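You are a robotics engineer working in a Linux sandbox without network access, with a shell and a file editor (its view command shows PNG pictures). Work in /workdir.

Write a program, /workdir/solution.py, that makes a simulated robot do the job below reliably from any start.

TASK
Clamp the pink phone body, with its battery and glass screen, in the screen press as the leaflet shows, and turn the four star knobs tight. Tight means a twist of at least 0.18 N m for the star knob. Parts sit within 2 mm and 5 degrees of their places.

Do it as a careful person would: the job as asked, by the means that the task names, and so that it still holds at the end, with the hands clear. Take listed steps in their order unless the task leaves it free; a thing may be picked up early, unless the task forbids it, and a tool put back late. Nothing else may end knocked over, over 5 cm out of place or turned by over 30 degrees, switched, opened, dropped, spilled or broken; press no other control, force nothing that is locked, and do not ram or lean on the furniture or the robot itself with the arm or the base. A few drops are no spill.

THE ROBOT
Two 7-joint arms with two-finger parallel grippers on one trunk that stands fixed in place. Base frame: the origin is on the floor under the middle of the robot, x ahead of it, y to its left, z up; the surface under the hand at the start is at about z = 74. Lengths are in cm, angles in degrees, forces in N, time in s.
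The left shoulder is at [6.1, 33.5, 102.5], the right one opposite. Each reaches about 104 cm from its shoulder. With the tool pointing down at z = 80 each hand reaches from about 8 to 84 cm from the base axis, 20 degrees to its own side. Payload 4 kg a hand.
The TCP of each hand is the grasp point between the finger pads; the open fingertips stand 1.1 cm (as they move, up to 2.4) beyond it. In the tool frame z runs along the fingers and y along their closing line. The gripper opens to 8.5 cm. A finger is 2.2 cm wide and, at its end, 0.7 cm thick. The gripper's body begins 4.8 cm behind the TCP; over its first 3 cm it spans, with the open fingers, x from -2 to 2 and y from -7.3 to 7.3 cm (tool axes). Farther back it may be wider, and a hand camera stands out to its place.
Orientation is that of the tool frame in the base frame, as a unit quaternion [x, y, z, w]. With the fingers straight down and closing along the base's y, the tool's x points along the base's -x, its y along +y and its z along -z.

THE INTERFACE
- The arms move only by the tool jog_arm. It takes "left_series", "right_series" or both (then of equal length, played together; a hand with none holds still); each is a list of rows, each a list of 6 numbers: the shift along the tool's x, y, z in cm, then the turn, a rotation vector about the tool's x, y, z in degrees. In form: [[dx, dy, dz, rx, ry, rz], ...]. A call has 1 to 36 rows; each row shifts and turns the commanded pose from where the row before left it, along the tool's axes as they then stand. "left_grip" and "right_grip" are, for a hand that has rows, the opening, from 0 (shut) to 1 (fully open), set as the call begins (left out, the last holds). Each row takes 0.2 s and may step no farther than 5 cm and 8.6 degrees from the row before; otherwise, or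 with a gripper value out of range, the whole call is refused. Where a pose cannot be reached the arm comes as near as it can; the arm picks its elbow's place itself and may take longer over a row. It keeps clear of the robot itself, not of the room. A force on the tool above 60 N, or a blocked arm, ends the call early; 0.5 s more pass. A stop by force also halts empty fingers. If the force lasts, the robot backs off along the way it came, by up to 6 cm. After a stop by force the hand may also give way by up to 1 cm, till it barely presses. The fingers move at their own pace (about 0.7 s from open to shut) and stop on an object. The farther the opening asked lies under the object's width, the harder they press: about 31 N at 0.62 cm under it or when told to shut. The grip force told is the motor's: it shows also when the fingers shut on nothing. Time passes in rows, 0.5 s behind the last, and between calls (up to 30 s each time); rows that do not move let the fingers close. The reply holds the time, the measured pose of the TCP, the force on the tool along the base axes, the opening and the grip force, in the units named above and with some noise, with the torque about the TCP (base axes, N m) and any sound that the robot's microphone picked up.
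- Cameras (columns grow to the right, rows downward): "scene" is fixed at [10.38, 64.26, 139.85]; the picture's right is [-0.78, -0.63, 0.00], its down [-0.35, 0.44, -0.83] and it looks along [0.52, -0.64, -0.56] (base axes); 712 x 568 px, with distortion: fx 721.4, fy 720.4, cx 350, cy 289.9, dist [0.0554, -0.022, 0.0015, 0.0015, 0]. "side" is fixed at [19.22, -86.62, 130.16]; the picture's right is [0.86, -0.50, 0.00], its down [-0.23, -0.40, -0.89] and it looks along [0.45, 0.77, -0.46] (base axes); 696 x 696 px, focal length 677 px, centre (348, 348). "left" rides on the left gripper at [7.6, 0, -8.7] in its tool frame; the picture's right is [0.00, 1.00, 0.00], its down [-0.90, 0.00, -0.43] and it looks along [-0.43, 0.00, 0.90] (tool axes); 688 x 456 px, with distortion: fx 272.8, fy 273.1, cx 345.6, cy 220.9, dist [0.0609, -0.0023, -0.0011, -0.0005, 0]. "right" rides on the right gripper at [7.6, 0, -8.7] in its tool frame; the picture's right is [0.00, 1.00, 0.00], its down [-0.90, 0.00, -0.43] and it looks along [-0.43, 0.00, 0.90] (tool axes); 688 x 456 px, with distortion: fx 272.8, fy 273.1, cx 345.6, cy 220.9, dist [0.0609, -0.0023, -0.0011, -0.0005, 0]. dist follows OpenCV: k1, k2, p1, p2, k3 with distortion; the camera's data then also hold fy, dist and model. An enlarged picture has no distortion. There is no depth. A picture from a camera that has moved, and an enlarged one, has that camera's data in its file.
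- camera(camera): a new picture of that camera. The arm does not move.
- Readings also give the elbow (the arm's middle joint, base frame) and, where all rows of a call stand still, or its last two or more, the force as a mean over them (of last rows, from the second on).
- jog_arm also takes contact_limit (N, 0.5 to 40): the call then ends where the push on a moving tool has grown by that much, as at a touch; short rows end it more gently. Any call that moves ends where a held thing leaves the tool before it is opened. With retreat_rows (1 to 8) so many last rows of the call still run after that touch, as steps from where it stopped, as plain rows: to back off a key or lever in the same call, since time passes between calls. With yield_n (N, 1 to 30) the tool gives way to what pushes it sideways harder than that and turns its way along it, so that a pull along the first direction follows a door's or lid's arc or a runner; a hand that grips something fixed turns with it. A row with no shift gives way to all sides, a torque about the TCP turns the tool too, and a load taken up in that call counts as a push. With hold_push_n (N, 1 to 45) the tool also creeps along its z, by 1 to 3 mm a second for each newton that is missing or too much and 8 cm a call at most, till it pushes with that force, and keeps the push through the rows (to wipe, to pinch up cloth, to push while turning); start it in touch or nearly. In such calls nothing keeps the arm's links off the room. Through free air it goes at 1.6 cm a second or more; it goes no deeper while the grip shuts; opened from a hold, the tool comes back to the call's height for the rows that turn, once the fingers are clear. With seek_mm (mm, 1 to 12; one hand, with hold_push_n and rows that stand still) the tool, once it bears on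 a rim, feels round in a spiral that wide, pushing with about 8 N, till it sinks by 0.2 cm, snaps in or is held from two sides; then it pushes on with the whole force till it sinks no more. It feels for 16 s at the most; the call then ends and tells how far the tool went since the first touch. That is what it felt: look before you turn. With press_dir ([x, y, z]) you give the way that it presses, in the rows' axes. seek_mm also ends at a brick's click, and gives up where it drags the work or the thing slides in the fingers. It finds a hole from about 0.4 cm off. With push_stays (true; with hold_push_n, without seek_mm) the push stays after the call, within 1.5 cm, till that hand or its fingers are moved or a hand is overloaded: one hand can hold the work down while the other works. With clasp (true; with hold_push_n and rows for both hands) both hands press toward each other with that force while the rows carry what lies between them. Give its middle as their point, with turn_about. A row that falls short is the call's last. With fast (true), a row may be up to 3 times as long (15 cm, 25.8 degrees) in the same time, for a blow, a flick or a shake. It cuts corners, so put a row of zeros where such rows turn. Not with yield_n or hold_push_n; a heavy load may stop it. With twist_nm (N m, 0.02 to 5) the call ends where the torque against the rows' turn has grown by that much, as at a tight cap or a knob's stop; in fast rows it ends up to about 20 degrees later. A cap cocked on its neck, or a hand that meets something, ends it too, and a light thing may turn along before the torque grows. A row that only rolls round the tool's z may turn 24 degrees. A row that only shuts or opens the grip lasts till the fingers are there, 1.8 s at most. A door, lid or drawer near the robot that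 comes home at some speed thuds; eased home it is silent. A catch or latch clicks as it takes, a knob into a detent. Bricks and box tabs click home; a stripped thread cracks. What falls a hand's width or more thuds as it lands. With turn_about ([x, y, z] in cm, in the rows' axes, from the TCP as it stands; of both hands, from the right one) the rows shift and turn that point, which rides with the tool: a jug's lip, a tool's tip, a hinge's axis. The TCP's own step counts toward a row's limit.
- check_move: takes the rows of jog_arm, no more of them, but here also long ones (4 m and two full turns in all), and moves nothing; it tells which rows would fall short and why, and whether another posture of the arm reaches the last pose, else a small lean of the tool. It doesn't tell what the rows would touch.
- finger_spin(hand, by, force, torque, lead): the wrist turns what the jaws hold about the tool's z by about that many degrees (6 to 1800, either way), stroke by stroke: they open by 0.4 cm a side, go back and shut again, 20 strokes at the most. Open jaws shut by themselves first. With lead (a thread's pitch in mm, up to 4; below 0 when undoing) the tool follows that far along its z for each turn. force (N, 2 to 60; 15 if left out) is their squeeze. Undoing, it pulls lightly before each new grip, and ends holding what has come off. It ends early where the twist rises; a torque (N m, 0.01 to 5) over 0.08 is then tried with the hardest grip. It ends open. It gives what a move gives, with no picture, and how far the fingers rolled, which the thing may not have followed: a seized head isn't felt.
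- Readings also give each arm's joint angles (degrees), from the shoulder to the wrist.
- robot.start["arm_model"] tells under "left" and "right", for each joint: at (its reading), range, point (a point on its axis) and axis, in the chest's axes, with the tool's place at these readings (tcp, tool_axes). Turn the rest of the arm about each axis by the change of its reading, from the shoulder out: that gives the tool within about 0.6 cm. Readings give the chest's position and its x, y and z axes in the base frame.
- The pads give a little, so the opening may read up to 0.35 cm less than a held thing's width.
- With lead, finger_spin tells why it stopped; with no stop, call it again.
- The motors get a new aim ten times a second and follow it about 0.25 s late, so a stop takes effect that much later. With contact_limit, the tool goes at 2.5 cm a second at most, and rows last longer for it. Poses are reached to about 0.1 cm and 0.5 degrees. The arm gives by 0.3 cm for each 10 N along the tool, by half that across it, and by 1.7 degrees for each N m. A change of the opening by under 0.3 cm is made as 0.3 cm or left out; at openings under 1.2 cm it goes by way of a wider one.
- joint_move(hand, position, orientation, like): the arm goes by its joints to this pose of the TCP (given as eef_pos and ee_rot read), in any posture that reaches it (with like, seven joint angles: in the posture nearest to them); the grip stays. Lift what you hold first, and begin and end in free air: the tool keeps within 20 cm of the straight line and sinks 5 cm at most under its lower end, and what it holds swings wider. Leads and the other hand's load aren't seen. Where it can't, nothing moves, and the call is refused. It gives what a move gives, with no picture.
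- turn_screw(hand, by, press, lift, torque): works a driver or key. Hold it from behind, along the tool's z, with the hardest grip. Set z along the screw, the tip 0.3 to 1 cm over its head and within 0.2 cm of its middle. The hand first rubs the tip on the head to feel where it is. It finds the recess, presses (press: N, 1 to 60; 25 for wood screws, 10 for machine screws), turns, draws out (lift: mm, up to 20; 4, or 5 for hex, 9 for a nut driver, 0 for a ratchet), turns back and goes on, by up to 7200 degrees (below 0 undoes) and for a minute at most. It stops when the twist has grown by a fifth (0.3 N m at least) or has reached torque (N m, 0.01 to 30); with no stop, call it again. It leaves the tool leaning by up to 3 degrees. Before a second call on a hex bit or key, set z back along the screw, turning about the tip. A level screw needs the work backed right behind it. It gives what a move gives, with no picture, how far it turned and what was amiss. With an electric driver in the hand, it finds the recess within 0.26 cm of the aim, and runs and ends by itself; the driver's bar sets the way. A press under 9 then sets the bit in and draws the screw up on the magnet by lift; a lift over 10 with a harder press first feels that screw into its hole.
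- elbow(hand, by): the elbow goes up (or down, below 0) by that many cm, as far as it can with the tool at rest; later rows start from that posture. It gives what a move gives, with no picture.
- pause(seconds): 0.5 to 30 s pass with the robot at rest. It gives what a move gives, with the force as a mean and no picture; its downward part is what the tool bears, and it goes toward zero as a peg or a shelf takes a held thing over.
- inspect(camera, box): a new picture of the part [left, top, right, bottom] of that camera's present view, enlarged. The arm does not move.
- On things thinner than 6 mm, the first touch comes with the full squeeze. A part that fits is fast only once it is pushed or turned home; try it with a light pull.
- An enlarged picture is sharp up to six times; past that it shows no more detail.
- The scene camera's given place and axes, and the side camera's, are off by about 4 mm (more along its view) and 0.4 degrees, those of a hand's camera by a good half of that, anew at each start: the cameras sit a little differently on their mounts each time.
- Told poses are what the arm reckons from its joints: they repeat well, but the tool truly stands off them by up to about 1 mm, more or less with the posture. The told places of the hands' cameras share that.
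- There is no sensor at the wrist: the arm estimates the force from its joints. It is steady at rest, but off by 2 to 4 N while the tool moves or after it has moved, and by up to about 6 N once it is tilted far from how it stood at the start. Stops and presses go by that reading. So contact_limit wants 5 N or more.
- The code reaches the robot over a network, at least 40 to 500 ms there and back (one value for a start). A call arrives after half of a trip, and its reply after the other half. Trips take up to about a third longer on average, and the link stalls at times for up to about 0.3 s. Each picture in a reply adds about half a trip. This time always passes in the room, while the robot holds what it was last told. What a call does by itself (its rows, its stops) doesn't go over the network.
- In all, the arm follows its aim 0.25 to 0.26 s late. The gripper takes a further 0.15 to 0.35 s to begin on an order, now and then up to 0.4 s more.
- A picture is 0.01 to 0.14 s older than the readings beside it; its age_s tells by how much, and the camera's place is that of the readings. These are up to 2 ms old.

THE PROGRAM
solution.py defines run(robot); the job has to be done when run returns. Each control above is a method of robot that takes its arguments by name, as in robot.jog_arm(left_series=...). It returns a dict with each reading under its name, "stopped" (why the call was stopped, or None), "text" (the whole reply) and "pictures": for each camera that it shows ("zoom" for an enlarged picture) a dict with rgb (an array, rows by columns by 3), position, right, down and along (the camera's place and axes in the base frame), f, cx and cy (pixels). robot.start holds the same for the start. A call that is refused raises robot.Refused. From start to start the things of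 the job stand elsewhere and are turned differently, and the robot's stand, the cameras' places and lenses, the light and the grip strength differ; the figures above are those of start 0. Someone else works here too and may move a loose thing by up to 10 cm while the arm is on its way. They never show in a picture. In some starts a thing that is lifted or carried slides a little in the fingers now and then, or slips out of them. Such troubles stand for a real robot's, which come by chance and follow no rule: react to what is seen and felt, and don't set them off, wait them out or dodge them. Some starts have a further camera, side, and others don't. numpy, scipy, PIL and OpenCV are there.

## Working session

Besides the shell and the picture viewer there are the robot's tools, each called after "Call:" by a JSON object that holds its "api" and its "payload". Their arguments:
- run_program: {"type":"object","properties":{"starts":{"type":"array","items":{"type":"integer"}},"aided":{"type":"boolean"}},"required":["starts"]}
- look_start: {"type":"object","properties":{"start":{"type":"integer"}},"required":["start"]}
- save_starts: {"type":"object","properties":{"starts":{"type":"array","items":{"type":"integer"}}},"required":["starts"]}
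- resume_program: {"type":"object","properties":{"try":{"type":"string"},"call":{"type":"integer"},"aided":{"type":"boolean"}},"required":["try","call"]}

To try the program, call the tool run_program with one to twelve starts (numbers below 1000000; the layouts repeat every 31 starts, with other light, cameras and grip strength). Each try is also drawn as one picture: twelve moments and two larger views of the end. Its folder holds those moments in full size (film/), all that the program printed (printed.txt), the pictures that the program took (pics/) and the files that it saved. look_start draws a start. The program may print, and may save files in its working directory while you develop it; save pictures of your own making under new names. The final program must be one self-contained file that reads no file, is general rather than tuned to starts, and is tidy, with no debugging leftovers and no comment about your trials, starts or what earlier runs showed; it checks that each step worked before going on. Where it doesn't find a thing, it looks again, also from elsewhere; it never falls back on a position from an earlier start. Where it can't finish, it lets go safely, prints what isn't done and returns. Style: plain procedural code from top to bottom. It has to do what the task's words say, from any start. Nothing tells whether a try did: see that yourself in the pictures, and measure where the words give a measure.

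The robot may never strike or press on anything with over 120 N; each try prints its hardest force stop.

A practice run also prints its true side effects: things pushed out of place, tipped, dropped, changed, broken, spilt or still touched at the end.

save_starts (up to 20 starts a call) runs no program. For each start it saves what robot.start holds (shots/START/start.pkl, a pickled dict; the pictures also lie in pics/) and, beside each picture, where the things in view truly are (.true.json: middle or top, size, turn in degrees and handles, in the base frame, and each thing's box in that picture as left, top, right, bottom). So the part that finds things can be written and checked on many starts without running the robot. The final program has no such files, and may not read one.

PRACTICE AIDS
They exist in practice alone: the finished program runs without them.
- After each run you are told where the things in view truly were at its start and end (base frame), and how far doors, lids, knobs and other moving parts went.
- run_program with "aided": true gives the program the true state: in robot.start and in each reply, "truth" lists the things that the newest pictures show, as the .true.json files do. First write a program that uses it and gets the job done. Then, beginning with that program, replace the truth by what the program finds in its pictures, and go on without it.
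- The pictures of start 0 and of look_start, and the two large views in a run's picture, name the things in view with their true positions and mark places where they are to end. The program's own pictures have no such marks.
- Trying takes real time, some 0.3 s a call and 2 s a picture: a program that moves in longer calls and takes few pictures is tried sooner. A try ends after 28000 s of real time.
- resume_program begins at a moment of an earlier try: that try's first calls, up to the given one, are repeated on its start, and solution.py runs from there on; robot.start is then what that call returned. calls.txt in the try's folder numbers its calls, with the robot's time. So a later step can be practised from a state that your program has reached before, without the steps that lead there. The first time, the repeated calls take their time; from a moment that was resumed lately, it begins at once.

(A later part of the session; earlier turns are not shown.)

```bash
cd /workdir; cat src/d_vision.py; cat dev/c14.py
```

```text
# ---------------------------------------------------------------- pictures

def make_shot(picture, correction=None):
    """A picture with its camera's pose and its colour gradients."""
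    told = np.eye(4)
    axes = np.array([picture["right"], picture["down"], picture["along"]], float).T
    told[:3, :3] = Rotation.from_matrix(axes).as_matrix()
    told[:3, 3] = picture["position"]
    rgb = cv2.GaussianBlur(np.asarray(picture["rgb"], np.float32), (0, 0), 1.0)
    rgb *= 130.0 / max(float(np.percentile(rgb[::4, ::4].max(2), 70)), 40.0)
    dist = picture.get("dist")
    return {"told": told, "pose": told if correction is None else told @ correction, "rgb": rgb,
            "gx": cv2.Sobel(rgb, cv2.CV_32F, 1, 0) / 8, "gy": cv2.Sobel(rgb, cv2.CV_32F, 0, 1) / 8,
            "f": np.array([picture["f"], picture.get("fy") or picture["f"]], float),
            "centre": np.array([picture["cx"], picture["cy"]], float) - 0.5,
            "dist": None if dist is None else np.array(dist, float),
            "size": np.array(rgb.shape[1::-1]), "cover": np.zeros((0, 3, 3))}


def project(shot, points):
    """Pixels and depths of points; what lies behind the camera falls outside the picture."""
    local = apply(inv(shot["pose"]), points)
    depth = local[..., 2]
    xy = local[..., :2] / np.maximum(depth, 0.05)[..., None]
    if shot["dist"] is not None:
        k1, k2, p1, p2, k3 = shot["dist"]
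        x, y = np.clip(xy[..., 0], -2, 2), np.clip(xy[..., 1], -2, 2)
        r = np.minimum(x * x + y * y, 3.0)
        xy = xy * (1 + k1 * r + k2 * r * r + k3 * r ** 3)[..., None] + np.stack(
            [2 * p1 * x * y + p2 * (r + 2 * x * x), p1 * (r + 2 * y * y) + 2 * p2 * x * y], -1)
    return xy * shot["f"] + shot["centre"], depth


def sample(image, pixels):
    pixels = np.asarray(pixels, np.float32)
    return cv2.remap(image, pixels[..., 0], pixels[..., 1], cv2.INTER_LINEAR)


def in_view(shot, points, margin=4):
    pixels, depth = project(shot, points)
    return (depth > 1) & (pixels > margin).all(-1) & (pixels < shot["size"] - 1 - margin).all(-1)


def hidden(eye, points, triangles):
    """Which points lie behind any of the triangles, seen from the eye."""
    a, b, c = (triangles[:, k] - eye for k in range(3))
    normal = np.cross(b - a, c - a)
    offset = (normal * a).sum(1)
    front = offset < -1e-9
    a, b, c, normal, offset = a[front], b[front], c[front], normal[front], offset[front]
    rays = points - eye
    rays = rays - 0.15 * unit(rays)
    behind = rays @ normal.T < offset
    for p, q in ((a, b), (b, c), (c, a)):
        behind &= rays @ np.cross(p, q).T <= 0
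    return behind.any(1)


def visible(shot, shape, pose, cover=None):
    """The edge points of a shape that the shot should show."""
    eye = apply(inv(pose), shot["pose"][:3, 3])
    toward = unit(eye - shape["point"])
    s1, s2 = (toward * shape["face1"]).sum(1), (toward * shape["face2"]).sum(1)
    keep = (s1 * s2 < 0) | (shape["marked"] & (s1 > 0.1) & (s2 > 0.1))
    shortened = shape["length"] * np.where(s1 == s2, np.interp(s1, (0.2, 0.5), (0.02, 1)), 1)
    seen = subset(dict(shape, length=shortened), keep & in_view(shot, apply(pose, shape["point"])))
    others = shot["cover"] if cover is None else np.concatenate([shot["cover"], cover])
    triangles = np.concatenate([shape["triangle"], apply(inv(pose), others)])
    return subset(seen, ~hidden(eye, seen["point"] + 0.05 * seen["outward"], triangles))


def outline_in(shot, seen, pose):
    """Pixels, outward normals and pixels per cm of the edge points."""
    pixels, depth = project(shot, apply(pose, seen["point"]))
    along = unit(project(shot, apply(pose, seen["point"] + 0.01 * seen["tangent"]))[0] - pixels)
    out = project(shot, apply(pose, seen["point"] + 0.01 * seen["outward"]))[0] - pixels
    normals = np.c_[along[:, 1], -along[:, 0]]
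    normals *= np.where((normals * out).sum(1) < 0, -1.0, 1.0)[:, None]
    return pixels, normals, shot["f"][0] / np.maximum(depth, 1.0)


def edge_strength(shot, pixels, normals, hues):
    """How much each of the pixels (points by trials) looks like that point's edge."""
    gx, gy = sample(shot["gx"], pixels), sample(shot["gy"], pixels)
    nx, ny = (normals[:, k, None, None].astype(np.float32) for k in (0, 1))
    across = -(gx * nx + gy * ny)
    size = norm(across)
    match = (across * hues[:, None].astype(np.float32)).sum(2)
    size = np.where(hues.any(1)[:, None], np.clip(2.5 * match, 0.12 * size, size), size)
    return np.maximum(size - norm(gx * ny - gy * nx), 0)


def find_edges(shot, seen, pose, reach):
    """For each edge point, the likeliest edge within reach of it in the picture."""
    pixels, normals, scale = outline_in(shot, seen, pose)
    span = max(reach * float(np.median(scale)), 2.0)
    steps = np.arange(-np.ceil(span) - 1, np.ceil(span) + 1.1)
    strength = edge_strength(shot, pixels[:, None] + steps[:, None] * normals[:, None], normals,
                             seen["hue"])
    before, middle, after = strength[:, :-2], strength[:, 1:-1], strength[:, 2:]
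    peaks = (middle >= before) & (middle > after) & (middle > 1.5)
    best = (peaks * np.sqrt(middle) * np.exp(-(steps[1:-1] / span) ** 2)).argmax(1)
    at = np.arange(len(best)), best
    bend = np.minimum(before[at] - 2 * middle[at] + after[at], -1e-6)
    offset = steps[best + 1] + np.clip(0.5 * (before[at] - after[at]) / bend, -0.5, 0.5)
    return {"shot": shot, "point": seen["point"], "normal": normals, "scale": scale,
            "found": pixels + offset[:, None] * normals, "length": seen["length"],
            "group": np.where((seen["face1"] == seen["face2"]).all(1), 2, abs(seen["tangent"][:, 0]) > 0.7),
            "trust": peaks[at] * np.minimum(middle[at] / 3.0, 1.0)}


def misfit(match, pose):
    """Distances in cm, across the line of sight, from the edge points to their edges."""
    pixels = project(match["shot"], apply(pose, match["point"]))[0]
    return ((pixels - match["found"]) * match["normal"]).sum(1) / match["scale"]


def agreement(match, pose, reach):
    reach = np.maximum(reach, 1.5 / match["scale"])
    return match["trust"] * np.maximum(1 - (misfit(match, pose) / reach) ** 2, 0) ** 2


def refine(shots, shape, pose, freedom, reach=0.25, cover=None, anchor=None):
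    """Fit a shape's edges to the shots. freedom: how far each of the six ways may stray.

    Gives the pose, the visible edges' length and the share of them that was found. "weakest" is the lowest
    such share among the short edges, the long edges and the markings; "ends" leaves the long edges out.
    """
    anchor = pose if anchor is None else anchor
    stiffness = np.diag(1 / np.maximum(np.array(freedom, float), 1e-4) ** 2)
    matches = []
    for stage, span in enumerate(np.geomspace(reach, 0.06, 5)):
        if stage in (0, 2):
            views = [(shot, visible(shot, shape, pose, cover)) for shot in shots]
        matches = [find_edges(shot, seen, pose, span) for shot, seen in views if len(seen["point"]) > 3]
        if not matches:
            return {"pose": pose, "share": 0.0, "ends": 0.0, "weakest": 0.0, "length": 0.0, "matches": []}
        for _ in range(3):
            weight = np.concatenate([agreement(m, pose, 1.2 * span) * m["length"] for m in matches])
            errors = np.array([np.concatenate([misfit(m, pose @ nudge(step)) for m in matches])
                               for step in np.vstack([np.zeros(6), 0.01 * np.eye(6)])])
            slopes = (errors[1:] - errors[0]) / 0.01
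            weighted = slopes * weight / 0.02 ** 2
            pose = pose @ nudge(np.linalg.solve(weighted @ slopes.T + stiffness,
                                                stiffness @ gap(pose, anchor) - weighted @ errors[0]))
    length = sum(np.bincount(m["group"], m["length"], 3) for m in matches)
    found = sum(np.bincount(m["group"], agreement(m, pose, 0.09) * m["length"], 3) for m in matches)
    return {"pose": pose, "matches": matches, "length": length.sum(), "share": found.sum() / length.sum(),
            "weakest": ((found + 0.5) / (length + 0.5)).min(), "ends": found[::2].sum() / (length[::2].sum() + 0.5)}


def quality(fit):
    return fit["share"] + fit["weakest"] / 2


def slide(shot, shape, pose, offsets, cover=None):
    """The best of the given shifts (base axes) of a pose, and how well it matches."""
    seen = visible(shot, shape, pose, cover)
    if len(seen["point"]) < 8:
        return 0.0, pose
    run_length = np.cumsum(seen["length"])
    seen = subset(seen, np.searchsorted(run_length, np.linspace(0, run_length[-1], 72)[1:-1]))
    normals = outline_in(shot, seen, pose)[1]
    pixels = project(shot, apply(pose, seen["point"])[:, None] + offsets)[0]
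    strength = edge_strength(shot, pixels, normals, seen["hue"])
    scores = (strength / (strength + 4.0)).mean(0)
    return float(scores.max()), shift(*offsets[scores.argmax()]) @ pose


def coarser(shot, point, step):
    """The shot with its edges widened to suit a search in steps of that size."""
    blur = 0.6 * step * shot["f"][0] / norm(point - shot["pose"][:3, 3])
    if blur < 1:
        return shot
    gain = float(np.hypot(blur, 1.4) / 1.4)
    return dict(shot, **{k: cv2.GaussianBlur(shot[k], (0, 0), blur) * gain for k in ("gx", "gy")})


def grid(reach, step):
    line = np.arange(-round(reach / step), round(reach / step) + 1) * step
    return np.array([[x, y, 0.0] for x in line for y in line])


def search(shot, shape, poses, reach, freedom, cover=None, step=0.15):
    """Fit a shape that stands about as one of the poses, and within reach of it on the level."""
    rough, offsets = coarser(shot, poses[0][:3, 3], step), grid(reach, step)
    trials = sorted((slide(rough, shape, pose, offsets, cover) for pose in poses), key=lambda trial: -trial[0])
    fits = [refine([shot], shape, start, freedom, wide * step, cover) for _, start in trials[:2] for wide in (1.6, 0.7)]
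    return max(fits, key=lambda fit: fit["share"])


def likeness(rgb, tone):
    """From 0 to 1, how well colours agree with a tone: a hue angle, "dark" or "grey"."""
    red, green, blue = np.moveaxis(np.log(np.maximum(rgb, 0) + 12), -1, 0)
    u, v = red - green, (red + green - 2 * blue) / np.sqrt(3)
    strength = np.hypot(u, v)
    if tone == "dark":
        return np.interp(strength, (0.35, 0.55), (1, 0)) * np.interp(rgb.max(-1), (70, 110), (1, 0.3))
    if tone == "grey":
        return np.interp(strength, (0.3, 0.45), (1, 0)) * np.interp(rgb.max(-1), (45, 70), (0, 1))
    return (np.interp(strength, (0.15, 0.35), (0, 1))
            * np.interp(abs(wrap(np.degrees(np.arctan2(v, u)) - tone)), (15, 27), (1, 0)))


def tone_share(shot, kind, pose, cover=None):
    """How much of the band just inside a part's outline has the part's colour."""
    seen = visible(shot, SKINS[kind], pose, cover)
    if len(seen["point"]) < 8:
        return 0.0
    pixels, normals, scale = outline_in(shot, seen, pose)
    inside = pixels - 0.25 * scale[:, None] * normals
    return float(likeness(sample(shot["rgb"], inside[None]), TONES[kind]).mean())


def top_view(shot, centre, reach):
    """The square round a point as seen from straight above: colours, and edges by their doubled angle."""
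    line = np.arange(-reach, reach, CELL)
    points = np.dstack(np.meshgrid(line, line, [0.0])) + centre
    pixels = project(shot, points)[0]
    free = np.ones(shot["rgb"].shape[:2], np.uint8)
    corners, depths = project(shot, shot["cover"])
    for triangle in corners[(depths > 1).all(1)]:
        cv2.fillConvexPoly(free, triangle.round().astype(np.int32), 0)
    valid = cv2.erode(in_view(shot, points) * sample(free, pixels), np.ones((3, 3)))
    rgb = cv2.GaussianBlur(sample(shot["rgb"], pixels), (0, 0), 0.6)
    gx, gy = cv2.Sobel(rgb, cv2.CV_32F, 1, 0) / 8, cv2.Sobel(rgb, cv2.CV_32F, 0, 1) / 8
    weight = valid / ((gx * gx + gy * gy).sum(2) + 16)
    return {"point": points, "valid": valid, "rgb": rgb,
            "cos": (gx * gx - gy * gy).sum(2) * weight, "sin": 2 * (gx * gy).sum(2) * weight}


def stamp(image, points, weights):
    """At each cell, the weighted sum of the image over the points set down round it."""
    half = int(abs(points[:, :2]).max() / CELL) + 3
    kernel = np.zeros((2 * half + 1, 2 * half + 1), np.float32)
    x, y = (points[:, :2] / CELL + half).round().astype(int).T
    np.add.at(kernel, (y, x), weights)
    return cv2.filter2D(image.astype(np.float32), -1, cv2.GaussianBlur(kernel, (3, 3), 0.6),
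                        borderType=cv2.BORDER_CONSTANT)


def proposals(shot, kind, centre, reach):
    """Likely poses of an upright part whose foot is as high as the centre, the best first."""
    skin = SKINS[kind]
    top = skin["point"][:, 2].max()
    rim = subset(skin, skin["point"][:, 2] > top - 0.01)
    view = top_view(shot, centre + (0, 0, top), reach)
    colour = likeness(view["rgb"], TONES[kind]) * view["valid"]
    lengthwise = (abs(rim["tangent"][:, 0]) > 0.7).astype(int)
    weights = rim["length"] / np.bincount(lengthwise, rim["length"])[lengthwise] / 2
    yaws = {"guide": range(0, 360, 15), "knob": range(0, 60, 20)}.get(kind, range(0, 180, 4))
    scores = []
    for yaw in yaws:
        stencil = moved(rim, turn(z=yaw))
        tx, ty = stencil["tangent"][:, :2].T
        outline = (stamp(view["cos"], stencil["point"], weights * (ty * ty - tx * tx))
                   + stamp(view["sin"], stencil["point"], weights * -2 * tx * ty))
        band = np.concatenate([stencil["point"][:, :2] + inset * np.c_[-ty, tx] for inset in (0.25, 0.5)])
        scores.append(outline * stamp(colour, band, np.tile(weights / 2, 2)))
    best, found = np.max(scores, 0), []
    while best.max() > 0.18 and len(found) < 8:
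        at = np.unravel_index(best.argmax(), best.shape)
        pose = shift(*view["point"][at][:2], centre[2]) @ turn(z=yaws[np.argmax([s[at] for s in scores])])
        found.append((float(best.max()), pose))
        best[(abs(apply(inv(pose), view["point"])) < abs(rim["point"]).max(0) + 1).all(2)] = 0
    return found


from core import *
import core
def replay(run,rnd=0,verbose=False,hands=HANDS):
    j=load_job(run);j['offset']=dict.fromkeys(HANDS,np.zeros(3))
    for h in HANDS: j['correction'][h]=np.eye(4)
    calls=[l.split() for l in open(f'runs/{run}/calls.txt')]
    ps=[int(c[0]) for c in calls if c[-1]=='pause']
    core.take_turn=core.travel=lambda *a,**k:None
    core.view_pose=lambda *a:1
    p=json.load(open(f'runs/{run}/pics/003_scene.json'));p['rgb']=cv2.imread(f'runs/{run}/pics/003_scene.png')[:,:,::-1]
    q=[load_shot(run,4,j,'left'),load_shot(run,5,j,'right')]
    core.call=lambda *a,**k:{'pictures':{'scene':p}}
    core.look=lambda *a:q.pop(0)
    core.tool=lambda *a:q[0]['tool']
    pose=core.spot_press(j);print(run,'spot',gap(turn(z=-90),pose))
    j['press']=dict.fromkeys(HANDS,pose);j['views']=[]
    fits=[];_r=core.__dict__.setdefault('_refine',core.refine)
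    def r2(*a,**k):
        f=_r(*a,**k);f['img']=draw(f) if verbose else None;fits.append(f)
        if verbose and f['length']>40: print('     ',gap(turn(z=-90),f['pose']),round(f['share'],2),round(f['length']))
        return f
    core.refine=r2
    for k,h in enumerate(HANDS):
        if h not in hands: continue
        q[:]=[load_shot(run,n+i,j,h) for n in ps[3*k:3*k+3] for i in(1,2,3)]
        if not core.calibrate(j,h): print('   FAILED',h)
    return j,fits
if __name__=='__main__':
    if ':' in sys.argv[1]:
        r,h=sys.argv[1].split(':');j,fits=replay(r,verbose=True,hands=[h])
        big=[f['img'] for f in fits if f['length']>40]
        mont(big[:12:4]+big[-3:],'view/a.png',3,.85)
    else:
        for r in sys.argv[1:]: replay(os.path.basename(r.rstrip('/')))
```

```bash
cd /workdir; cat src/g_find.py src/y_begin.py src/z_run.py src/a_geom.py; cat dev/core.py; ls runs | tail -40; ls runs/034_start71 runs/034_start71/pics | head -30; nproc
```

```text
# ---------------------------------------------------------------- finding things

RAILS = {"body": 2.3, "battery": 2.3, "glass": 3.5, "foam": 3.5}
LYING = (1, 1, 0.012, 0.05, 0.05, 10)
SURVEY = ((-22, 3), (-12, -16), (22, -8), (25, 14), (-2, 10), (36, -18), (8, -18), (-26, -14))


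def spot_press(job):
    """Take a first fix on the press from all cameras; its y is to point away from the robot."""
    shots = [make_shot(call(job, "camera", camera="scene")["pictures"]["scene"])]
    fits = []
    for shot in shots + [look(job, hand) for hand in HANDS]:
        for _, pose in proposals(shot, "press", np.array([60.0, 0.0, BENCH]), 45)[:3]:
            pose = pose if pose[0, 1] > 0 else pose @ turn(z=180)
            fit = search(shot, SHAPES["press"], turned(pose, (-2, 0, 2)), 1.0, LYING, step=0.25)
            if fit["share"] > 0.45 and tone_share(shot, "press", fit["pose"]) > 0.6:
                fits.append((fit["share"] * fit["length"] / norm(gap(shot["pose"], pose)[:3]), fit["pose"]))
    return max(fits, key=lambda fit: fit[0])[1] if fits else None


def find_press(job):
    """Find the press and measure it with each hand; their readings are then offset so that both agree."""
    for _ in range(3):
        pose = spot_press(job)
        if pose is not None:
            job["site"], job["press"] = pose, dict.fromkeys(HANDS, pose)
            if all(calibrate(job, hand) for hand in HANDS) and norm(gap(*job["press"].values())[:3]) < 1:
                break
        note("NOPRESS")
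        for hand in HANDS:
            park(job, hand)
    else:
        raise GiveUp("the press was not found")
    middle = np.mean([pose[:3, 3] for pose in job["press"].values()], 0)
    for hand in HANDS:
        job["offset"][hand] = middle - job["press"][hand][:3, 3]
        for poses in (job["press"], job["aim"]):
            poses[hand] = shift(*job["offset"][hand]) @ poses[hand]
    job["site"] = level(job["press"]["left"], middle[2])


def find_leaflet(job):
    start = job["press"]["left"] @ shift(y=19)
    fits = [search(shot, LEAFLET, turned(start, (-3, 0, 3)), 12, (1, 1, 0.01, 0.01, 0.01, 2), step=0.4)
            for shot in job.pop("views")]
    best = max(fits, key=lambda fit: fit["share"] ** 2 * fit["length"])
    note("leaflet", gap(job["press"]["left"], best["pose"]), best["share"], best["length"])
    if best["share"] > 0.45 and best["length"] > 40:
        job["leaflet"] = best["pose"]


def assembly(job, kinds=tuple(KINDS), but=None):
    return join(SHAPES["press"], *[moved(SHAPES[kind], seat) for kind, seat in job["placed"]
                                   if kind in kinds and seat is not but])


def cover_of(job, hand, pose):
    """Triangles of all known things that may hide a part lying at the pose."""
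    return np.concatenate([apply(job["press"][hand], assembly(job)["triangle"])] + [
        apply(part["pose"], block(*part_box(part["kind"]))["triangle"])
        for part in job["loose"] if 2 < apart(part["pose"], pose) < 15])


def supports(job, hand, kind):
    """The heights at which a part of this kind may lie."""
    return job["press"][hand][2, 3] + np.array([RACK_TOP, 0.0] if kind in RAILS else [0.0])


def along_sight(shot, pose, z):
    """The pose at that height which the shot shows at the same place."""
    ray = pose[:3, 3] - shot["pose"][:3, 3]
    return shift(*(ray * (z - pose[2, 3]) / ray[2])) @ pose


def foot_shows(shot, pose):
    """Whether there is brass where an upright knob would have its dark top."""
    pixels = project(shot, apply(pose, ring(circle(0.5), KINDS["knob"]["size"][2])))[0]
    return likeness(sample(shot["rgb"], pixels[None]), BRASS).mean() > 0.3


def sight(job, hand, kind, pose, angles, least):
    """Look closely for a part that lies level near the pose. Gives its pose if that share of its edges shows."""
    shot, cover = look(job, hand, around(kind, pose, 1.4)), cover_of(job, hand, pose)
    fit = max((search(shot, SHAPES[kind], turned(along_sight(shot, pose, z), angles), 0.9, LYING, cover)
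               for z in supports(job, hand, kind)),
              key=lambda fit: quality(fit) - 0.12 * abs(fit["pose"][2, 3] - pose[2, 3]))
    show("sight " + kind, shot, fit)
    note("  sight", kind, fit["pose"][:3, 3], gap(pose, fit["pose"]), fit["share"], fit["weakest"], fit["length"], tone_share(shot, kind, fit["pose"], cover))
    there = (fit["share"] > least and fit["weakest"] > (0.1 if kind == "knob" else 0.3)
             and fit["length"] > 1.5 * sum(KINDS[kind]["size"][:2])
             and tone_share(shot, kind, fit["pose"], cover) > 0.45
             and not (kind == "knob" and foot_shows(shot, fit["pose"])))
    return level(fit["pose"], fit["pose"][2, 3]) if there else None


def rack_under(kind, pose):
    """Boxes round the rails and ties of the rack on which a part lies."""
    x = RAILS[kind]
    return [obstacle(half, *b) for half in turned(pose, (0, 180))
            for b in ((x - 0.3, x + 0.3, -4.5, 4.5, -2, -0.15), (-x, x, 3.2, 3.9, -2, -0.4))]


def missing(job, kind):
    known = [k for k, _ in job["placed"]] + [part["kind"] for part in job["loose"]]
    return len(SEATS[kind]) - known.count(kind)


def scan(job, hand, point):
    """Look round the point for the parts whose places are not known."""
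    shot = look(job, hand)
    show("scan", shot)
    for kind in ("body", "foam", "plate", "guide", "glass", "battery", "knob", "bar"):
        angles = {"guide": range(0, 360, 12), "knob": range(0, 60, 10)}.get(kind) or [
            a + b for a in (-3, 0, 3) for b in range(0, KINDS[kind]["period"], 180)]
        for z in supports(job, hand, kind):
            for _, pose in proposals(shot, kind, np.r_[point[:2], z], 28) if missing(job, kind) else []:
                middle = pose[None, :3, 3] + (0, 0, 0.2)
                if not missing(job, kind) or pose[0, 3] < BENCH_FRONT or distances(middle, obstacles(job, hand)) < 0.1:
                    continue
                cover = cover_of(job, hand, pose)
                fit = search(shot, SHAPES[kind], turned(pose, angles), 1.5, LYING, cover, 0.2)
                unhidden = visible(shot, SHAPES[kind], fit["pose"])["length"].sum()
                if (fit["share"] < 0.45 or fit["length"] < 0.6 * unhidden
                        or tone_share(shot, kind, fit["pose"], cover) < 0.4):
                    continue
                pose = sight(job, hand, kind, fit["pose"], angles, 0.55)
                if pose is None:
                    job["glimpses"].append((kind, fit["pose"]))
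                elif distances(pose[None, :3, 3] + (0, 0, 0.2), obstacles(job, hand)) > 0.25:
                    job["loose"].append({"kind": kind, "pose": pose})
                    if kind in RAILS:
                        job["racks"].setdefault(kind, rack_under(kind, level(pose, supports(job, hand, kind)[0])))


def survey(job, kinds, near=None):
    """Look over the bench from place to place till all parts of these kinds are found."""
    points = [] if near is None else [np.r_[near[:2, 3], BENCH]]
    for offset, rolls in ((0, None), (5, (-90, 90, -60, 60))):
        points += [apply(job["site"], (x + offset, y - offset, 0)) for x, y in SURVEY]
        while points and any(missing(job, kind) for kind in kinds):
            point = points.pop(0)
            hand = "left" if point[1] > 0 else "right"
            pose = view_pose(job, hand, point, 36, rolls)
            if pose is not None:
                take_turn(job, hand)
                travel(job, hand, pose, FULL_WIDTH)
                scan(job, hand, point)


# ---------------------------------------------------------------- the job

def begin(robot):
    """The record of all that is known about the robot and the bench."""
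    job = {"robot": robot, "now": robot.start, "load": None, "caution": 1.0,
           "aim": {}, "doubt": dict.fromkeys(HANDS, 1.0), "offset": dict.fromkeys(HANDS, np.zeros(3)),
           "shoulder": {}, "lens": {}, "mount": {}, "correction": {},
           "press": {}, "leaflet": None, "racks": {}, "views": [], "glimpses": [],
           "loose": [], "placed": [], "misses": [], "turned": {}}
    chest = shift(*robot.start["chest position"])
    chest[:3, :3] = np.array(robot.start["chest axes"], float).T
    for hand in HANDS:
        shot = make_shot(call(job, "camera", camera=hand)["pictures"][hand])
        job["aim"][hand] = tool(job, hand)
        job["shoulder"][hand] = apply(chest, [6.0, 33.0 if hand == "left" else -33.0, 0])
        job["lens"][hand] = {key: shot[key] for key in ("f", "centre", "dist", "size")}
        job["mount"][hand] = inv(tool(job, hand)) @ shot["told"]
        job["correction"][hand] = np.eye(4)
    return job


def clear_hands(job):
    """Put down what is still held, and take both hands away."""
    try:
        if job["load"]:
            put_aside(job)
    except GiveUp:
        hand = job["load"]["hand"]
        job["load"] = None
        move(job, hand, shift(z=-12) @ job["aim"][hand], step=0.4, contact_limit=6)
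        let_go(job, hand)
    except Slipped:
        job["load"] = None
    for hand in HANDS:
        park(job, hand)


def run(robot):
    job = begin(robot)
    try:
        find_press(job)
        find_leaflet(job)
        survey(job, KINDS)
        for kind in KINDS:
            while free_seats(job, kind):
                fit_part(job, kind)
        tighten(job)
        print("Done: the phone is clamped and the four star knobs are tight.")
    except (GiveUp, ValueError, robot.Refused) as reason:
        left = [KINDS[kind]["name"] for kind in KINDS if free_seats(job, kind)]
        print("Not finished: %s. Still to do: %s." % (reason, ", ".join(left + ["tightening the star knobs"])))
    mark(job, "job.pkl")
    clear_hands(job)
    note("END")
"""Assemble the phone in the screen press and tighten its four star knobs.

The order is the leaflet's: corner guides, phone body, battery, glass screen,
foam pad, pressure plate, cross bars, star knobs. Each part is found by fitting
its edges to the hand cameras' pictures, measured again in the fingers, lowered
by touch and looked at in its seat. One that has slipped or been moved is looked
for and fetched anew.

Lengths are in cm and angles in degrees. A pose is a 4 x 4 matrix. A part's
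own frame has its origin in the middle of its foot, with z upward.
"""
from functools import lru_cache
from itertools import product

import cv2
import numpy as np
from scipy.optimize import least_squares
from scipy.spatial.transform import Rotation


class GiveUp(Exception):
    """The job cannot be carried on."""


class Awkward(Exception):
    """The part cannot be put in its place with the grip that it is held in."""


class Slipped(Exception):
    """The hand has lost the part that it held."""


# ---------------------------------------------------------------- poses

def shift(x=0.0, y=0.0, z=0.0):
    pose = np.eye(4)
    pose[:3, 3] = x, y, z
    return pose


def turn(x=0.0, y=0.0, z=0.0):
    pose = np.eye(4)
    pose[:3, :3] = cv2.Rodrigues(np.radians(np.array([x, y, z], float)))[0]
    return pose


def nudge(six):
    return shift(*six[:3]) @ turn(*six[3:6])


def inv(pose):
    return np.linalg.inv(pose)


def gap(a, b):
    """Shift and rotation vector that lead from pose a to pose b, in a's axes."""
    step = inv(a) @ b
    return np.r_[step[:3, 3], Rotation.from_matrix(step[:3, :3]).as_rotvec(degrees=True)]


def apply(pose, points):
    return np.asarray(points, float) @ pose[:3, :3].T + pose[:3, 3]


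def norm(v):
    return np.linalg.norm(v, axis=-1)


def unit(v):
    return v / np.maximum(norm(v), 1e-9)[..., None]


def wrap(angle, period=360.0):
    return (angle + period / 2) % period - period / 2


def bearing(v):
    return float(np.degrees(np.arctan2(v[1], v[0])))


def yaw_of(pose):
    return bearing(pose[:, 0])


def tilt_of(pose):
    return float(np.degrees(np.arccos(np.clip(pose[2, 2], -1, 1))))


def apart(a, b):
    return float(norm(a[:2, 3] - b[:2, 3]))


def turned(pose, angles):
    return [pose @ turn(z=angle) for angle in angles]


def level(pose, z):
    return shift(pose[0, 3], pose[1, 3], z) @ turn(z=yaw_of(pose))


import glob,pickle,sys,time,json,os
sys.path.insert(0,'/workdir/dev')
from mont import mont
for _f in sorted(glob.glob('/workdir/src/[a-y]_*.py')): exec(compile(open(_f).read(),_f,'exec'))
np.set_printoptions(precision=3,suppress=True,linewidth=200)
def draw(fit,k=0,img=None,shot=None):
    if not fit['matches']: return np.clip(shot['rgb'][:,:,::-1]*1.2,0,255).astype(np.uint8).copy() if img is None else img
    m=fit['matches'][k]
    if img is None: img=np.clip(m['shot']['rgb'][:,:,::-1]*1.2,0,255).astype(np.uint8).copy()
    px=project(m['shot'],apply(fit['pose'],m['point']))[0];a=agreement(m,fit['pose'],.09)
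    for p,w in zip(px,a): cv2.circle(img,(int(p[0]*16),int(p[1]*16)),16,(0,255,0) if w>.5 else (0,0,255),-1,cv2.LINE_AA,4)
    return img
def tool_of(r,h):
    T=np.eye(4);T[:3,:3]=Rotation.from_quat(r[h+'_ee_rot']).as_matrix();T[:3,3]=r[h+'_eef_pos'];return T
def note(*a): print('  ',*[round(float(x),3) if isinstance(x,(float,np.floating)) else x for x in a])
def show(*a): pass
def load_shot(run,n,job,hand=None,width=8.5):
    calls=[int(l.split()[0]) for l in open(f'/workdir/runs/{run}/calls.txt') if l.split()[-1] in('camera','inspect')]
    fs=sorted((f for f in glob.glob(f'/workdir/runs/{run}/pics/*.json') if '/000_' not in f and 'true' not in f),key=lambda f:int(os.path.basename(f).split('_')[0]))
    f=fs[calls.index(n)];p=json.load(open(f));p['rgb']=cv2.imread(f[:-4]+'png')[:,:,::-1]
    hand=hand or f.split('_')[-1][:-5]
    p['position']=p['position']+job.get('offset',{}).get(hand,np.zeros(3))
    sh=make_shot(p,job['correction'][hand]);sh['tool']=sh['told']@inv(job['mount'][hand]);sh['cover']=hand_cover(width,sh['tool']);return sh
def load_job(run): return dict({'offset':dict.fromkeys(HANDS,np.zeros(3))},**pickle.load(open(f'/workdir/runs/{run}/job.pkl','rb')))
029_start35
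029_start38
029_start39
029_start41
029_start42
029_start46
029_start49
029_start52
029_start74
029_start79
030_start46
031_start22
031_start23
031_start24
031_start25
031_start26
033_start25
033_start53
033_start54
033_start55
033_start57
033_start62
033_start63
033_start64
033_start65
033_start66
033_start67
033_start68
034_start69
034_start70
034_start71
034_start72
034_start73
034_start75
034_start76
034_start77
034_start78
034_start80
034_start81
034_start82
runs/034_start71:
calls.txt
dbg_0040_scan.jpg
dbg_0041_sight_body.jpg
dbg_0042_sight_foam.jpg
dbg_0043_sight_guide.jpg
dbg_0044_sight_glass.jpg
dbg_0045_sight_battery.jpg
dbg_0046_sight_battery.jpg
dbg_0048_scan.jpg
dbg_0049_sight_guide.jpg
dbg_0050_sight_guide.jpg
dbg_0051_sight_guide.jpg
dbg_0052_sight_bar.jpg
dbg_0055_scan.jpg
dbg_0056_sight_plate.jpg
dbg_0057_sight_knob.jpg
dbg_0058_sight_knob.jpg
dbg_0059_sight_knob.jpg
dbg_0060_sight_knob.jpg
dbg_0061_sight_bar.jpg
dbg_0062_sight_bar.jpg
dbg_0065_sight_guide.jpg
dbg_0073_held_guide.jpg
dbg_0075_held_guide.jpg
dbg_0076_press.jpg
dbg_0082_held_guide.jpg
dbg_0085_held_guide.jpg
dbg_0088_press.jpg
dbg_0089_placed_guide.jpg
2
```

```bash
cd /workdir; cat src/e_arm.py src/k_knobs.py
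```

```text
# ---------------------------------------------------------------- the arms

HANDS = ("left", "right")
DOWN = turn(y=180)
FULL_WIDTH = 8.5
EMPTY = 0.65  # jaws that have shut so far past a part's width do not hold it
UPPER_ARM, FOREARM, WRIST_TO_TCP, STRETCH = 42.1, 31.4, 30.95, 72.7


def call(job, control, **arguments):
    reply = getattr(job["robot"], control)(**arguments)
    if "left_eef_pos" in reply:
        job["now"] = reply
    return reply


def tool(job, hand):
    pose = shift(*(job["now"][hand + "_eef_pos"] + job["offset"][hand]))
    pose[:3, :3] = Rotation.from_quat(job["now"][hand + "_ee_rot"]).as_matrix()
    return pose


def opening(job, hand):
    return float(job["now"][hand + "_gripper_width"])


def force(job, hand):
    return np.array(job["now"][hand + "_contact_force"], float)


def tip(width):
    """How far the fingertips stand beyond the TCP; the fingers swing on links."""
    return np.sqrt(5.75 ** 2 - (width / 2 - 0.55) ** 2) - 3.27


def hand_blocks(width):
    """The gripper, its cameras and the wrist as boxes in the tool frame."""
    w, t = width / 2, tip(width)
    finger = [(1.1, w, w + 0.8, t - 3.8, t), (0.8, w + 0.8, w + 1.6, t - 4.0, t - 1.0),
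              (1.4, w + 0.1, w + 2.2, t - 6.5, t - 3.7), (1.4, w + 1.0, w + 3.2, t - 7.5, t - 4.6),
              (2.0, 0.6 * w, w + 2.0, -7.8, t - 6.0)]
    return [(-x, x, s * y0, s * y1, z0, z1) for x, y0, y1, z0, z1 in finger for s in (1, -1)] + [
        (-1.5, 1.5, -7.3, 7.3, -8.0, -4.8), (-3.8, 3.8, -6.5, 6.5, -12.0, -6.5),
        (-4.4, 4.4, -4.4, 4.4, -34.0, -12.0), (-6.8, -3.0, -2.5, 2.5, -11.5, -6.8),
        (3.0, 8.5, -4.6, 4.6, -17.0, -13.0), (4.0, 10.2, -2.0, 2.0, -12.0, -7.2)]


def box_points(x0, x1, y0, y1, z0, z1, spacing):
    """Points all over the faces of a box."""
    lines = [np.linspace(a, b, int(np.ceil(abs(b - a) / spacing)) + 1)
             for a, b in ((x0, x1), (y0, y1), (z0, z1))]
    points = np.stack(np.meshgrid(*lines, indexing="ij"), -1)
    face = np.ones(points.shape[:3], bool)
    face[1:-1, 1:-1, 1:-1] = False
    return points[face]


@lru_cache(maxsize=None)
def hand_points(width):
    """Points on the hand, and the room that each should keep round it."""
    points = np.concatenate([box_points(*b, 0.6 if k < 4 else 1.2 if k < 10 else 2.5)
                             for k, b in enumerate(hand_blocks(width))])
    return points, np.interp(points[:, 2], (-12, -5, -1.5), (1.5, 0.7, 0.1))


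def hand_cover(width, pose):
    return apply(pose, np.concatenate([block(*b)["triangle"] for b in hand_blocks(width)[:12]]))


def wrist_of(pose):
    return pose[:3, 3] - WRIST_TO_TCP * pose[:3, 2]


def posture(job, hand, pose):
    """With the elbow up: the arm's stretch, the wrist's bend, its twist and the tool's roll."""
    line = wrist_of(pose) - job["shoulder"][hand]
    stretch = float(norm(line))
    ahead = line / stretch
    upward = unit(np.array([0.0, 0.0, 1.0]) - ahead[2] * ahead)
    cos = np.clip((stretch ** 2 + FOREARM ** 2 - UPPER_ARM ** 2) / (2 * stretch * FOREARM), -1, 1)
    sin = np.sqrt(1 - cos ** 2)
    forearm, under = cos * ahead - sin * upward, -sin * ahead - cos * upward
    local = pose[:3, :3].T @ forearm
    twist = bearing((pose[:3, 2] @ under, pose[:3, 2] @ np.cross(forearm, under)))
    return stretch, float(np.degrees(np.arccos(np.clip(local[2], -1, 1)))), twist, -bearing(local)


def reachable(job, hand, pose, spare=0.0):
    stretch, bend, twist, roll = posture(job, hand, pose)
    across = bearing(wrist_of(pose) - job["shoulder"][hand]) * (-1 if hand == "left" else 1)
    return (28 < stretch <= STRETCH + 0.01 - spare and across < 75
            and 25 < bend < 110 and abs(twist) < 75 and abs(roll) < 155)


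def drawn_in(job, hand, pose):
    """The pose, shifted toward the shoulder on the level as far as the arm's length demands."""
    line = wrist_of(pose) - job["shoulder"][hand]
    over = norm(line[:2]) - np.sqrt(STRETCH ** 2 - line[2] ** 2)
    return shift(*(-max(over, 0.0) * unit(line[:2]))) @ pose


def obstacle(pose, x0, x1, y0, y1, z0, z1):
    return (inv(pose @ shift((x0 + x1) / 2, (y0 + y1) / 2, (z0 + z1) / 2)),
            np.array([x1 - x0, y1 - y0, z1 - z0]) / 2)


def part_box(kind):
    x, y, z = KINDS[kind]["size"]
    return -x / 2, x / 2, -y / 2, y / 2, 0.0, z


def furniture(job, hand):
    """Boxes round the press, the leaflet, the wall and the work places to either side."""
    press, leaflet = job["press"][hand], job["leaflet"]
    boxes = [obstacle(job["site"], *b) for b in (
        (-150, 150, 39, 80, -50, 150), (44, 90, -9.3, -0.5, -1, 1.8), (45.4, 90, -8, -1.7, -1, 7),
        (42.7, 90, 1.5, 13, -1, 1.6), (52, 90, 0, 15, -1, 7), (52, 120, 18, 40, -1, 30), (-120, -43, 0, 40, -1, 13))]
    boxes.append(obstacle(press, -9.5, 9.5, -6.2, 6.2, -1, PLATE_TOP))
    boxes += [obstacle(press, x - 0.3, x + 0.3, y - 0.3, y + 0.3, 0, STUD_TOP) for x, y in STUDS]
    reach = 21.3
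    if leaflet is None:
        leaflet, reach = job["site"] @ shift(y=17.5), 32.0
    return boxes + [obstacle(leaflet @ turn(x=LEAFLET_SLOPE), -reach, reach, -1, 31, -1.5, 0),
                    obstacle(leaflet @ turn(x=LEAFLET_SLOPE), 4 - reach, reach - 4, -1, 26, -14, 0),
                    obstacle(leaflet, -reach, reach, 0, 20, -1, 0.5)]


def obstacles(job, hand, but=None):
    boxes = sum(job["racks"].values(), furniture(job, hand))
    for kind, seat in job["placed"]:
        if seat is not but:
            arms = [(-1.3, 1.3, 0.3, 1.3, 0, 2.4), (0.3, 1.3, -1.3, 1.3, 0, 2.4)]
            boxes += [obstacle(job["press"][hand] @ seat, *b)
                      for b in (arms if kind == "guide" else [part_box(kind)])]
    return boxes + [obstacle(p["pose"], *part_box(p["kind"])) for p in job["loose"] if p is not but]


def distances(points, boxes):
    """From each point to the nearest box; below zero inside one."""
    nearest = np.full(len(points), 99.0)
    for into, half in boxes:
        out = abs(apply(into, points)) - half
        nearest = np.minimum(nearest, norm(np.maximum(out, 0)) + np.minimum(out.max(1), 0))
    return nearest


def room(job, hand, pose, width, boxes):
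    """How much more room than it needs the hand has at this pose."""
    points, need = hand_points(round(width, 1))
    need = np.maximum(job["caution"] * need, 0.1)
    points = apply(pose, points)
    if (points[:, 2] - need).min() < job["press"][hand][2, 3] - 0.15:
        return -1.0
    return float((distances(points, boxes) - need).min())


def between(a, b, step=4.0, degrees=8.0):
    """Poses along the straight way from a to b."""
    change = gap(a, b)
    count = int(max(1, np.ceil(norm(change[:3]) / step), np.ceil(norm(change[3:]) / degrees)))
    return [a @ nudge(change * (k + 1) / count) for k in range(count)]


def follow(job, hand, way, stopped, touching):
    """Keep track of the commanded pose, from which rows count; the readings scatter round it."""
    aim, measured = way[-1], tool(job, hand)
    off, gone = gap(aim, measured), gap(way[0], aim)
    if stopped and touching and "row's line" in stopped:
        line = [way[0]] + [p for a, b in zip(way, way[1:]) for p in between(a, b, 0.02, 0.5)]
        aim, doubt = min(line, key=lambda p: norm(gap(p, measured) * (1, 1, 1, 0.05, 0.05, 0.05))), 1.0
    elif stopped or norm(off[:3]) > 0.8 + touching or norm(off[3:]) > 3 + 3 * touching:
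        aim, doubt, stopped = measured, 4.0, stopped or "fell short"
    else:
        doubt = job["doubt"][hand] + 0.03 + (0.08 * norm(gone[:3])) ** 2 + (0.015 * norm(gone[3:])) ** 2
        if not touching:
            doubt /= doubt + 1
            aim = aim @ nudge(np.r_[doubt * off[:3], 0.4 * doubt * off[3:]])
    job["aim"][hand], job["doubt"][hand] = aim, doubt
    return stopped


def jog(job, hand, poses, width=None, touching=False, **options):
    """Lead the hand through the poses. Gives the reason if it was stopped."""
    if width is not None:
        options[hand + "_grip"] = float(np.clip(width / FULL_WIDTH, 0, 1))
    for first in range(0, len(poses), 36):
        way = [job["aim"][hand]] + poses[first:first + 36]
        options[hand + "_series"] = [gap(a, b).round(4).tolist() for a, b in zip(way, way[1:])]
        stopped = call(job, "jog_arm", **options)["stopped"]
        stopped = follow(job, hand, way, stopped, touching or "contact_limit" in options)
        load = job["load"]
        if load and (opening(job, load["hand"]) < load["grasp"]["width"] - EMPTY or "left the tool" in str(stopped)):
            raise Slipped
        if stopped:
            return stopped
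    return None


def move(job, hand, pose, width=None, step=4.0, **options):
    return jog(job, hand, between(job["aim"][hand], pose, step), width, **options)


def grip(job, hand, width):
    """Set the fingers; a stop halts them, so the order is given again."""
    for _ in range(4):
        if not jog(job, hand, [job["aim"][hand]] * 3, width, touching=True):
            return


def settle(job, hand, pose, heights=(0.7, 0.4, 0.2, 0.0)):
    """Come down on the pose in short moves, each of which corrects the aim."""
    for height in heights:
        move(job, hand, shift(z=height) @ pose, step=0.4)


def lean_and_yaw(pose):
    """A tool's orientation as a turn about the vertical, followed by a lean (a rotation vector)."""
    axis = np.cross([0.0, 0.0, -1.0], pose[:3, 2])
    lean = unit(axis) * (180 - tilt_of(pose))
    return lean, yaw_of(inv(turn(*lean)) @ pose @ DOWN)


def route(job, hand, goal, height):
    """Poses that go up to the height, across, and down to the goal, rolling the way the wrist can."""
    start = job["aim"][hand]
    a, b = (drawn_in(job, hand, shift(z=max(height - p[2, 3], 0)) @ p) for p in (start, goal))
    (lean_a, yaw_a), (lean_b, yaw_b) = lean_and_yaw(a), lean_and_yaw(b)
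    roll = -bearing(start[:3, :3].T @ (wrist_of(start) - np.array(job["now"][hand + "_elbow"])))
    roll += wrap(posture(job, hand, a)[3] - roll)
    slew = wrap(bearing(wrist_of(b) - job["shoulder"][hand]) - bearing(wrist_of(a) - job["shoulder"][hand]))
    expected = slew + roll - posture(job, hand, b)[3]
    yaw_by = expected + wrap(yaw_b - yaw_a - expected)
    count = int(max(1, np.ceil(norm(b[:3, 3] - a[:3, 3]) / 3.5),
                    np.ceil((abs(yaw_by) + norm(lean_b - lean_a)) / 8.2)))
    across = [drawn_in(job, hand, shift(*(a[:3, 3] + t * (b[:3, 3] - a[:3, 3])))
                       @ turn(*(lean_a + t * (lean_b - lean_a))) @ turn(z=yaw_a + t * yaw_by) @ DOWN)
              for t in np.arange(1, count + 1) / count]
    return between(start, a, 3.0) + across + between(b, goal, 3.0)


def way_is_clear(job, hand, poses, width):
    boxes, load = obstacles(job, hand), job["load"]
    if any(room(job, hand, pose, width, boxes) < 0.5 for pose in poses):
        return False
    if not load:
        return True
    boxes.append(obstacle(job["press"][hand], -99, 99, -99, 99, -9, 0))
    points = apply(load["pose"], box_points(*part_box(load["kind"]), 1.0))
    return all(distances(apply(pose, points), boxes).min() > 0.8 for pose in poses)


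def travel(job, hand, goal, width=None):
    """Take the hand to a pose in free air, by the lowest clear way."""
    for _ in range(2):
        start = job["aim"][hand]
        widest = max(opening(job, hand), width or 0.0)
        for climb in (0, 2, 4, 7, 11, 16, 22):
            poses = route(job, hand, goal, min(start[2, 3], goal[2, 3]) + climb)
            fine = [p for a, b in zip([start] + poses, poses) for p in between(a, b, 1.8)]
            middle = [p for p in fine if all(apart(p, q) > 0.5 or norm(gap(p, q)[3:]) > 5 for q in (start, goal))]
            if not job["press"] or way_is_clear(job, hand, middle, widest):
                break
        stopped = jog(job, hand, poses, width)
        if not stopped:
            return
        if "left the tool" not in stopped:
            break
    note("DETOUR", gap(goal, tool(job, hand)))
    move(job, hand, drawn_in(job, hand, shift(z=7) @ job["aim"][hand]))
    if contorted(job, hand):
        change_posture(job, hand, parking(job, hand))
    change_posture(job, hand, drawn_in(job, hand, shift(z=7) @ goal))
    move(job, hand, goal, width)


def elbow_up(job, hand, pose):
    """The joint angles with which the arm reaches the pose, its elbow up."""
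    stretch, bend, twist, roll = posture(job, hand, pose)
    line = wrist_of(pose) - job["shoulder"][hand]
    elbow = np.arccos(np.clip((stretch ** 2 - UPPER_ARM ** 2 - FOREARM ** 2) / (2 * UPPER_ARM * FOREARM), -1, 1))
    raised = (bearing((norm(line[:2]), line[2]))
              + bearing((UPPER_ARM + FOREARM * np.cos(elbow), FOREARM * np.sin(elbow))))
    side = -1 if hand == "left" else 1
    return np.array([side * bearing(line), 90 - raised, 0.0, np.degrees(elbow), -side * twist, bend, -side * roll])


def contorted(job, hand):
    """Whether the shoulder or the wrist is turned the wrong way round, and so near a joint's end."""
    off = job["now"][hand + "_joint angles"] - elbow_up(job, hand, tool(job, hand))
    return max(abs(off[0]), abs(off[4])) > 100


def change_posture(job, hand, pose):
    """Go to the pose by the joints, ending with the elbow up."""
    try:
        call(job, "joint_move", hand=hand, position=(pose[:3, 3] - job["offset"][hand]).tolist(),
             orientation=Rotation.from_matrix(pose[:3, :3]).as_quat().tolist(), like=elbow_up(job, hand, pose).tolist())
        note("POSTURE", hand, job["now"][hand + "_joint angles"])
        job["aim"][hand], job["doubt"][hand] = tool(job, hand), 1.0
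    except job["robot"].Refused:
        note("REFUSED", __import__("sys").exc_info()[1])
        move(job, hand, pose)


def parking(job, hand):
    side = 1 if hand == "left" else -1
    roll = np.clip(posture(job, hand, job["aim"][hand])[3], -110, 110)
    return shift(*job["shoulder"][hand]) @ shift(36, 12 * side, -4) @ turn(z=180 + 18 * side - roll) @ DOWN


def park(job, hand):
    pose = parking(job, hand)
    if norm(gap(pose, job["aim"][hand])[:3]) > 2:
        travel(job, hand, pose)
    if contorted(job, hand):
        change_posture(job, hand, pose)


def take_turn(job, hand):
    """Only one hand works over the bench at a time."""
    park(job, HANDS[1 - HANDS.index(hand)])
    if contorted(job, hand):
        park(job, hand)


# ---------------------------------------------------------------- the star knobs

PITCH, FIRST_THREAD = 0.1, 0.58  # the thread takes a knob at this height over its bar
PULL_UP, FIRM = 45.0, 25.0  # the stroke and the squeeze (N) for tightening
TIGHT, STIFFNESS = 0.18, 0.008  # N m, and N m for each degree of a seated knob
GIVE = 1.7  # degrees that the arm yields for each N m


def stud_of(seat):
    return tuple(seat[:2, 3].round(1))


def swing(job, hand, axis, degrees, sink=0.0):
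    """Turn the hand clockwise round an upright axis, sinking by that much on the way."""
    grasp = inv(axis) @ job["aim"][hand]
    rolling = norm(grasp[:2, 2:]).max() < 1e-6
    count = int(np.ceil(abs(degrees) / (20 if rolling else 8)))
    poses = [axis @ shift(z=-sink * t) @ turn(z=-degrees * t) @ grasp for t in np.arange(1, count + 1) / count]
    return jog(job, hand, poses, touching=True, twist_nm=0.9)


def start_knob(job, seat, lean):
    """Set the held knob on its stud and turn it, till the thread holds against a light pull."""
    hand = job["load"]["hand"]
    first, last = sweep(job, hand, seat, lean)
    for offset in KINDS["knob"]["play"] * FEELING:
        target = line_up(job, seat, offset)
        move(job, hand, carrying(job, target @ shift(z=FIRST_THREAD - 0.25)), step=0.1, touching=True)
        swing(job, hand, target, first - last, PITCH * (first - last) / 360)
        low = shift(z=tool(job, hand)[2, 3] - job["aim"][hand][2, 3]) @ job["aim"][hand]
        move(job, hand, shift(z=0.35) @ low, step=0.15, touching=True)
        note("  pulled", gap(target, tool(job, hand) @ job["load"]["pose"])[:3], tool(job, hand)[2, 3] - low[2, 3], force(job, hand))
        if tool(job, hand)[2, 3] - low[2, 3] < 0.17:
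            move(job, hand, low, touching=True)
            job["turned"][stud_of(seat)] = first - last
            return
        note("RETRY", "knob")
        rise(job, hand, 1.2)
    raise Awkward


def reach_knob(job, seat):
    """Bring an open hand round a knob, ready for a stroke. Gives the hand, the knob's axis and the stroke."""
    arcs = {(hand, lean): sweep(job, hand, seat, lean) for hand in HANDS for lean in (0, 10, 20, 30)}
    hand, lean = max(arcs, key=lambda way: arcs[way][0] - arcs[way][1] - 3 * way[1]
                     - apart(job["aim"][way[0]], job["press"][way[0]]))
    first, last = arcs[hand, lean]
    grasp = turn(z=first) @ shift(z=0.1) @ grip_pose("knob", 0, lean)
    take_turn(job, hand)
    for _ in range(4):
        travel(job, hand, job["press"][hand] @ shift(*seat[:3, 3]) @ shift(z=3.5) @ grasp, KNOB_OPEN)
        axis = check_press(job, hand, "knob", seat) @ shift(*seat[:3, 3])
        settle(job, hand, shift(z=2.3) @ axis @ grasp, (0.6, 0.3, 0))
        if not move(job, hand, axis @ grasp, step=0.4, contact_limit=10):
            return hand, axis, first - last
        note("BUMPED", "knob")
        rise(job, hand, 4)
    raise GiveUp("the fingers do not get round a star knob")


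def run_down(job, seat, height):
    """Spin a knob down its stud till it stands that high over its bar."""
    hand, axis, stroke = reach_knob(job, seat)
    left = 360 * (FIRST_THREAD - height) / PITCH - job["turned"].get(stud_of(seat), 0.0)
    job["turned"][stud_of(seat)] = 360 * (FIRST_THREAD - height) / PITCH
    count = int(np.ceil(left / stroke))
    for k in range(count):
        grip(job, hand, KINDS["knob"]["width"] - 0.6)
        stopped = swing(job, hand, axis, left / count, 0.12)
        grip(job, hand, KNOB_OPEN)
        if stopped:
            note("STOPPED", "run down")
            rise(job, hand, 4)
            hand, axis, _ = reach_knob(job, seat)
        elif k < count - 1:
            swing(job, hand, axis, -left / count, -0.12)
    rise(job, hand, 4)


def knob_angle(job, hand, axis):
    shot = look(job, hand, around("knob", axis, 0.6))
    fit = search(shot, SHAPES["knob"], turned(axis, range(0, 60, 6)), 0.3, (0.2, 0.2, 0.2, 0.3, 0.3, 5), step=0.1)
    show("knob", shot, fit)
    note("  knob", gap(axis, fit["pose"]), fit["share"])
    return yaw_of(fit["pose"])


def feel_twist(job, hand, axis, degrees):
    """Swing in short steps. Gives the mean twist against the hand, from its torque and from its lag."""
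    twists = []
    for _ in range(5):
        swing(job, hand, axis, degrees / 5)
        lever = (tool(job, hand)[:3, 3] - axis[:3, 3]) / 100
        twists += [job["now"][hand + "_ft_torque"][2] + np.cross(lever, force(job, hand))[2],
                   gap(axis, tool(job, hand) @ inv(job["aim"][hand]) @ axis)[5] / GIVE]
    note("  twists", np.array(twists[::2]), np.array(twists[1::2]))
    return float(np.mean(twists))


def pull_up(job, seat, strokes):
    """Turn a knob with a firm grip till the fingers slide round it. Gives its turn and the last twist."""
    hand, axis, _ = reach_knob(job, seat)
    total = 0.0
    for _ in range(strokes):
        before = knob_angle(job, hand, axis)
        for under in (0.36, 0.7, 1.1):
            grip(job, hand, KINDS["knob"]["width"] - under)
            if job["now"][hand + "_finger_force"] > FIRM:
                break
        twist = feel_twist(job, hand, axis, PULL_UP)
        note("  squeeze", job["now"][hand + "_finger_force"], opening(job, hand))
        grip(job, hand, KNOB_OPEN)
        twist -= feel_twist(job, hand, axis, -PULL_UP)
        followed = wrap(before - knob_angle(job, hand, axis) - PULL_UP / 2, 60) + PULL_UP / 2
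        total += followed
        note("  pulled up", seat[:2, 3], followed, twist)
        if followed < PULL_UP / 3:
            break
    rise(job, hand, 4)
    return total, twist


def tighten(job):
    """Bring the knobs down evenly, so that the bars stay level, and pull them up crosswise till none yields."""
    seats = SEATS["knob"]
    for height in (0.17, 0.015):
        for seat in seats:
            run_down(job, seat, height)
    for strokes in (1, 1, 2, 2, 3, 4, 6, 6):
        mark(job)
        turns, twists = np.array([pull_up(job, seat, strokes) for seat in seats]).T
        note("ROUND", turns.round(), twists)
        # Turning one knob takes load off the others.
        if twists.min() - STIFFNESS * turns.max() >= TIGHT:
            return
    raise GiveUp("a twist of %.2f N m was not felt on every star knob" % TIGHT)
```

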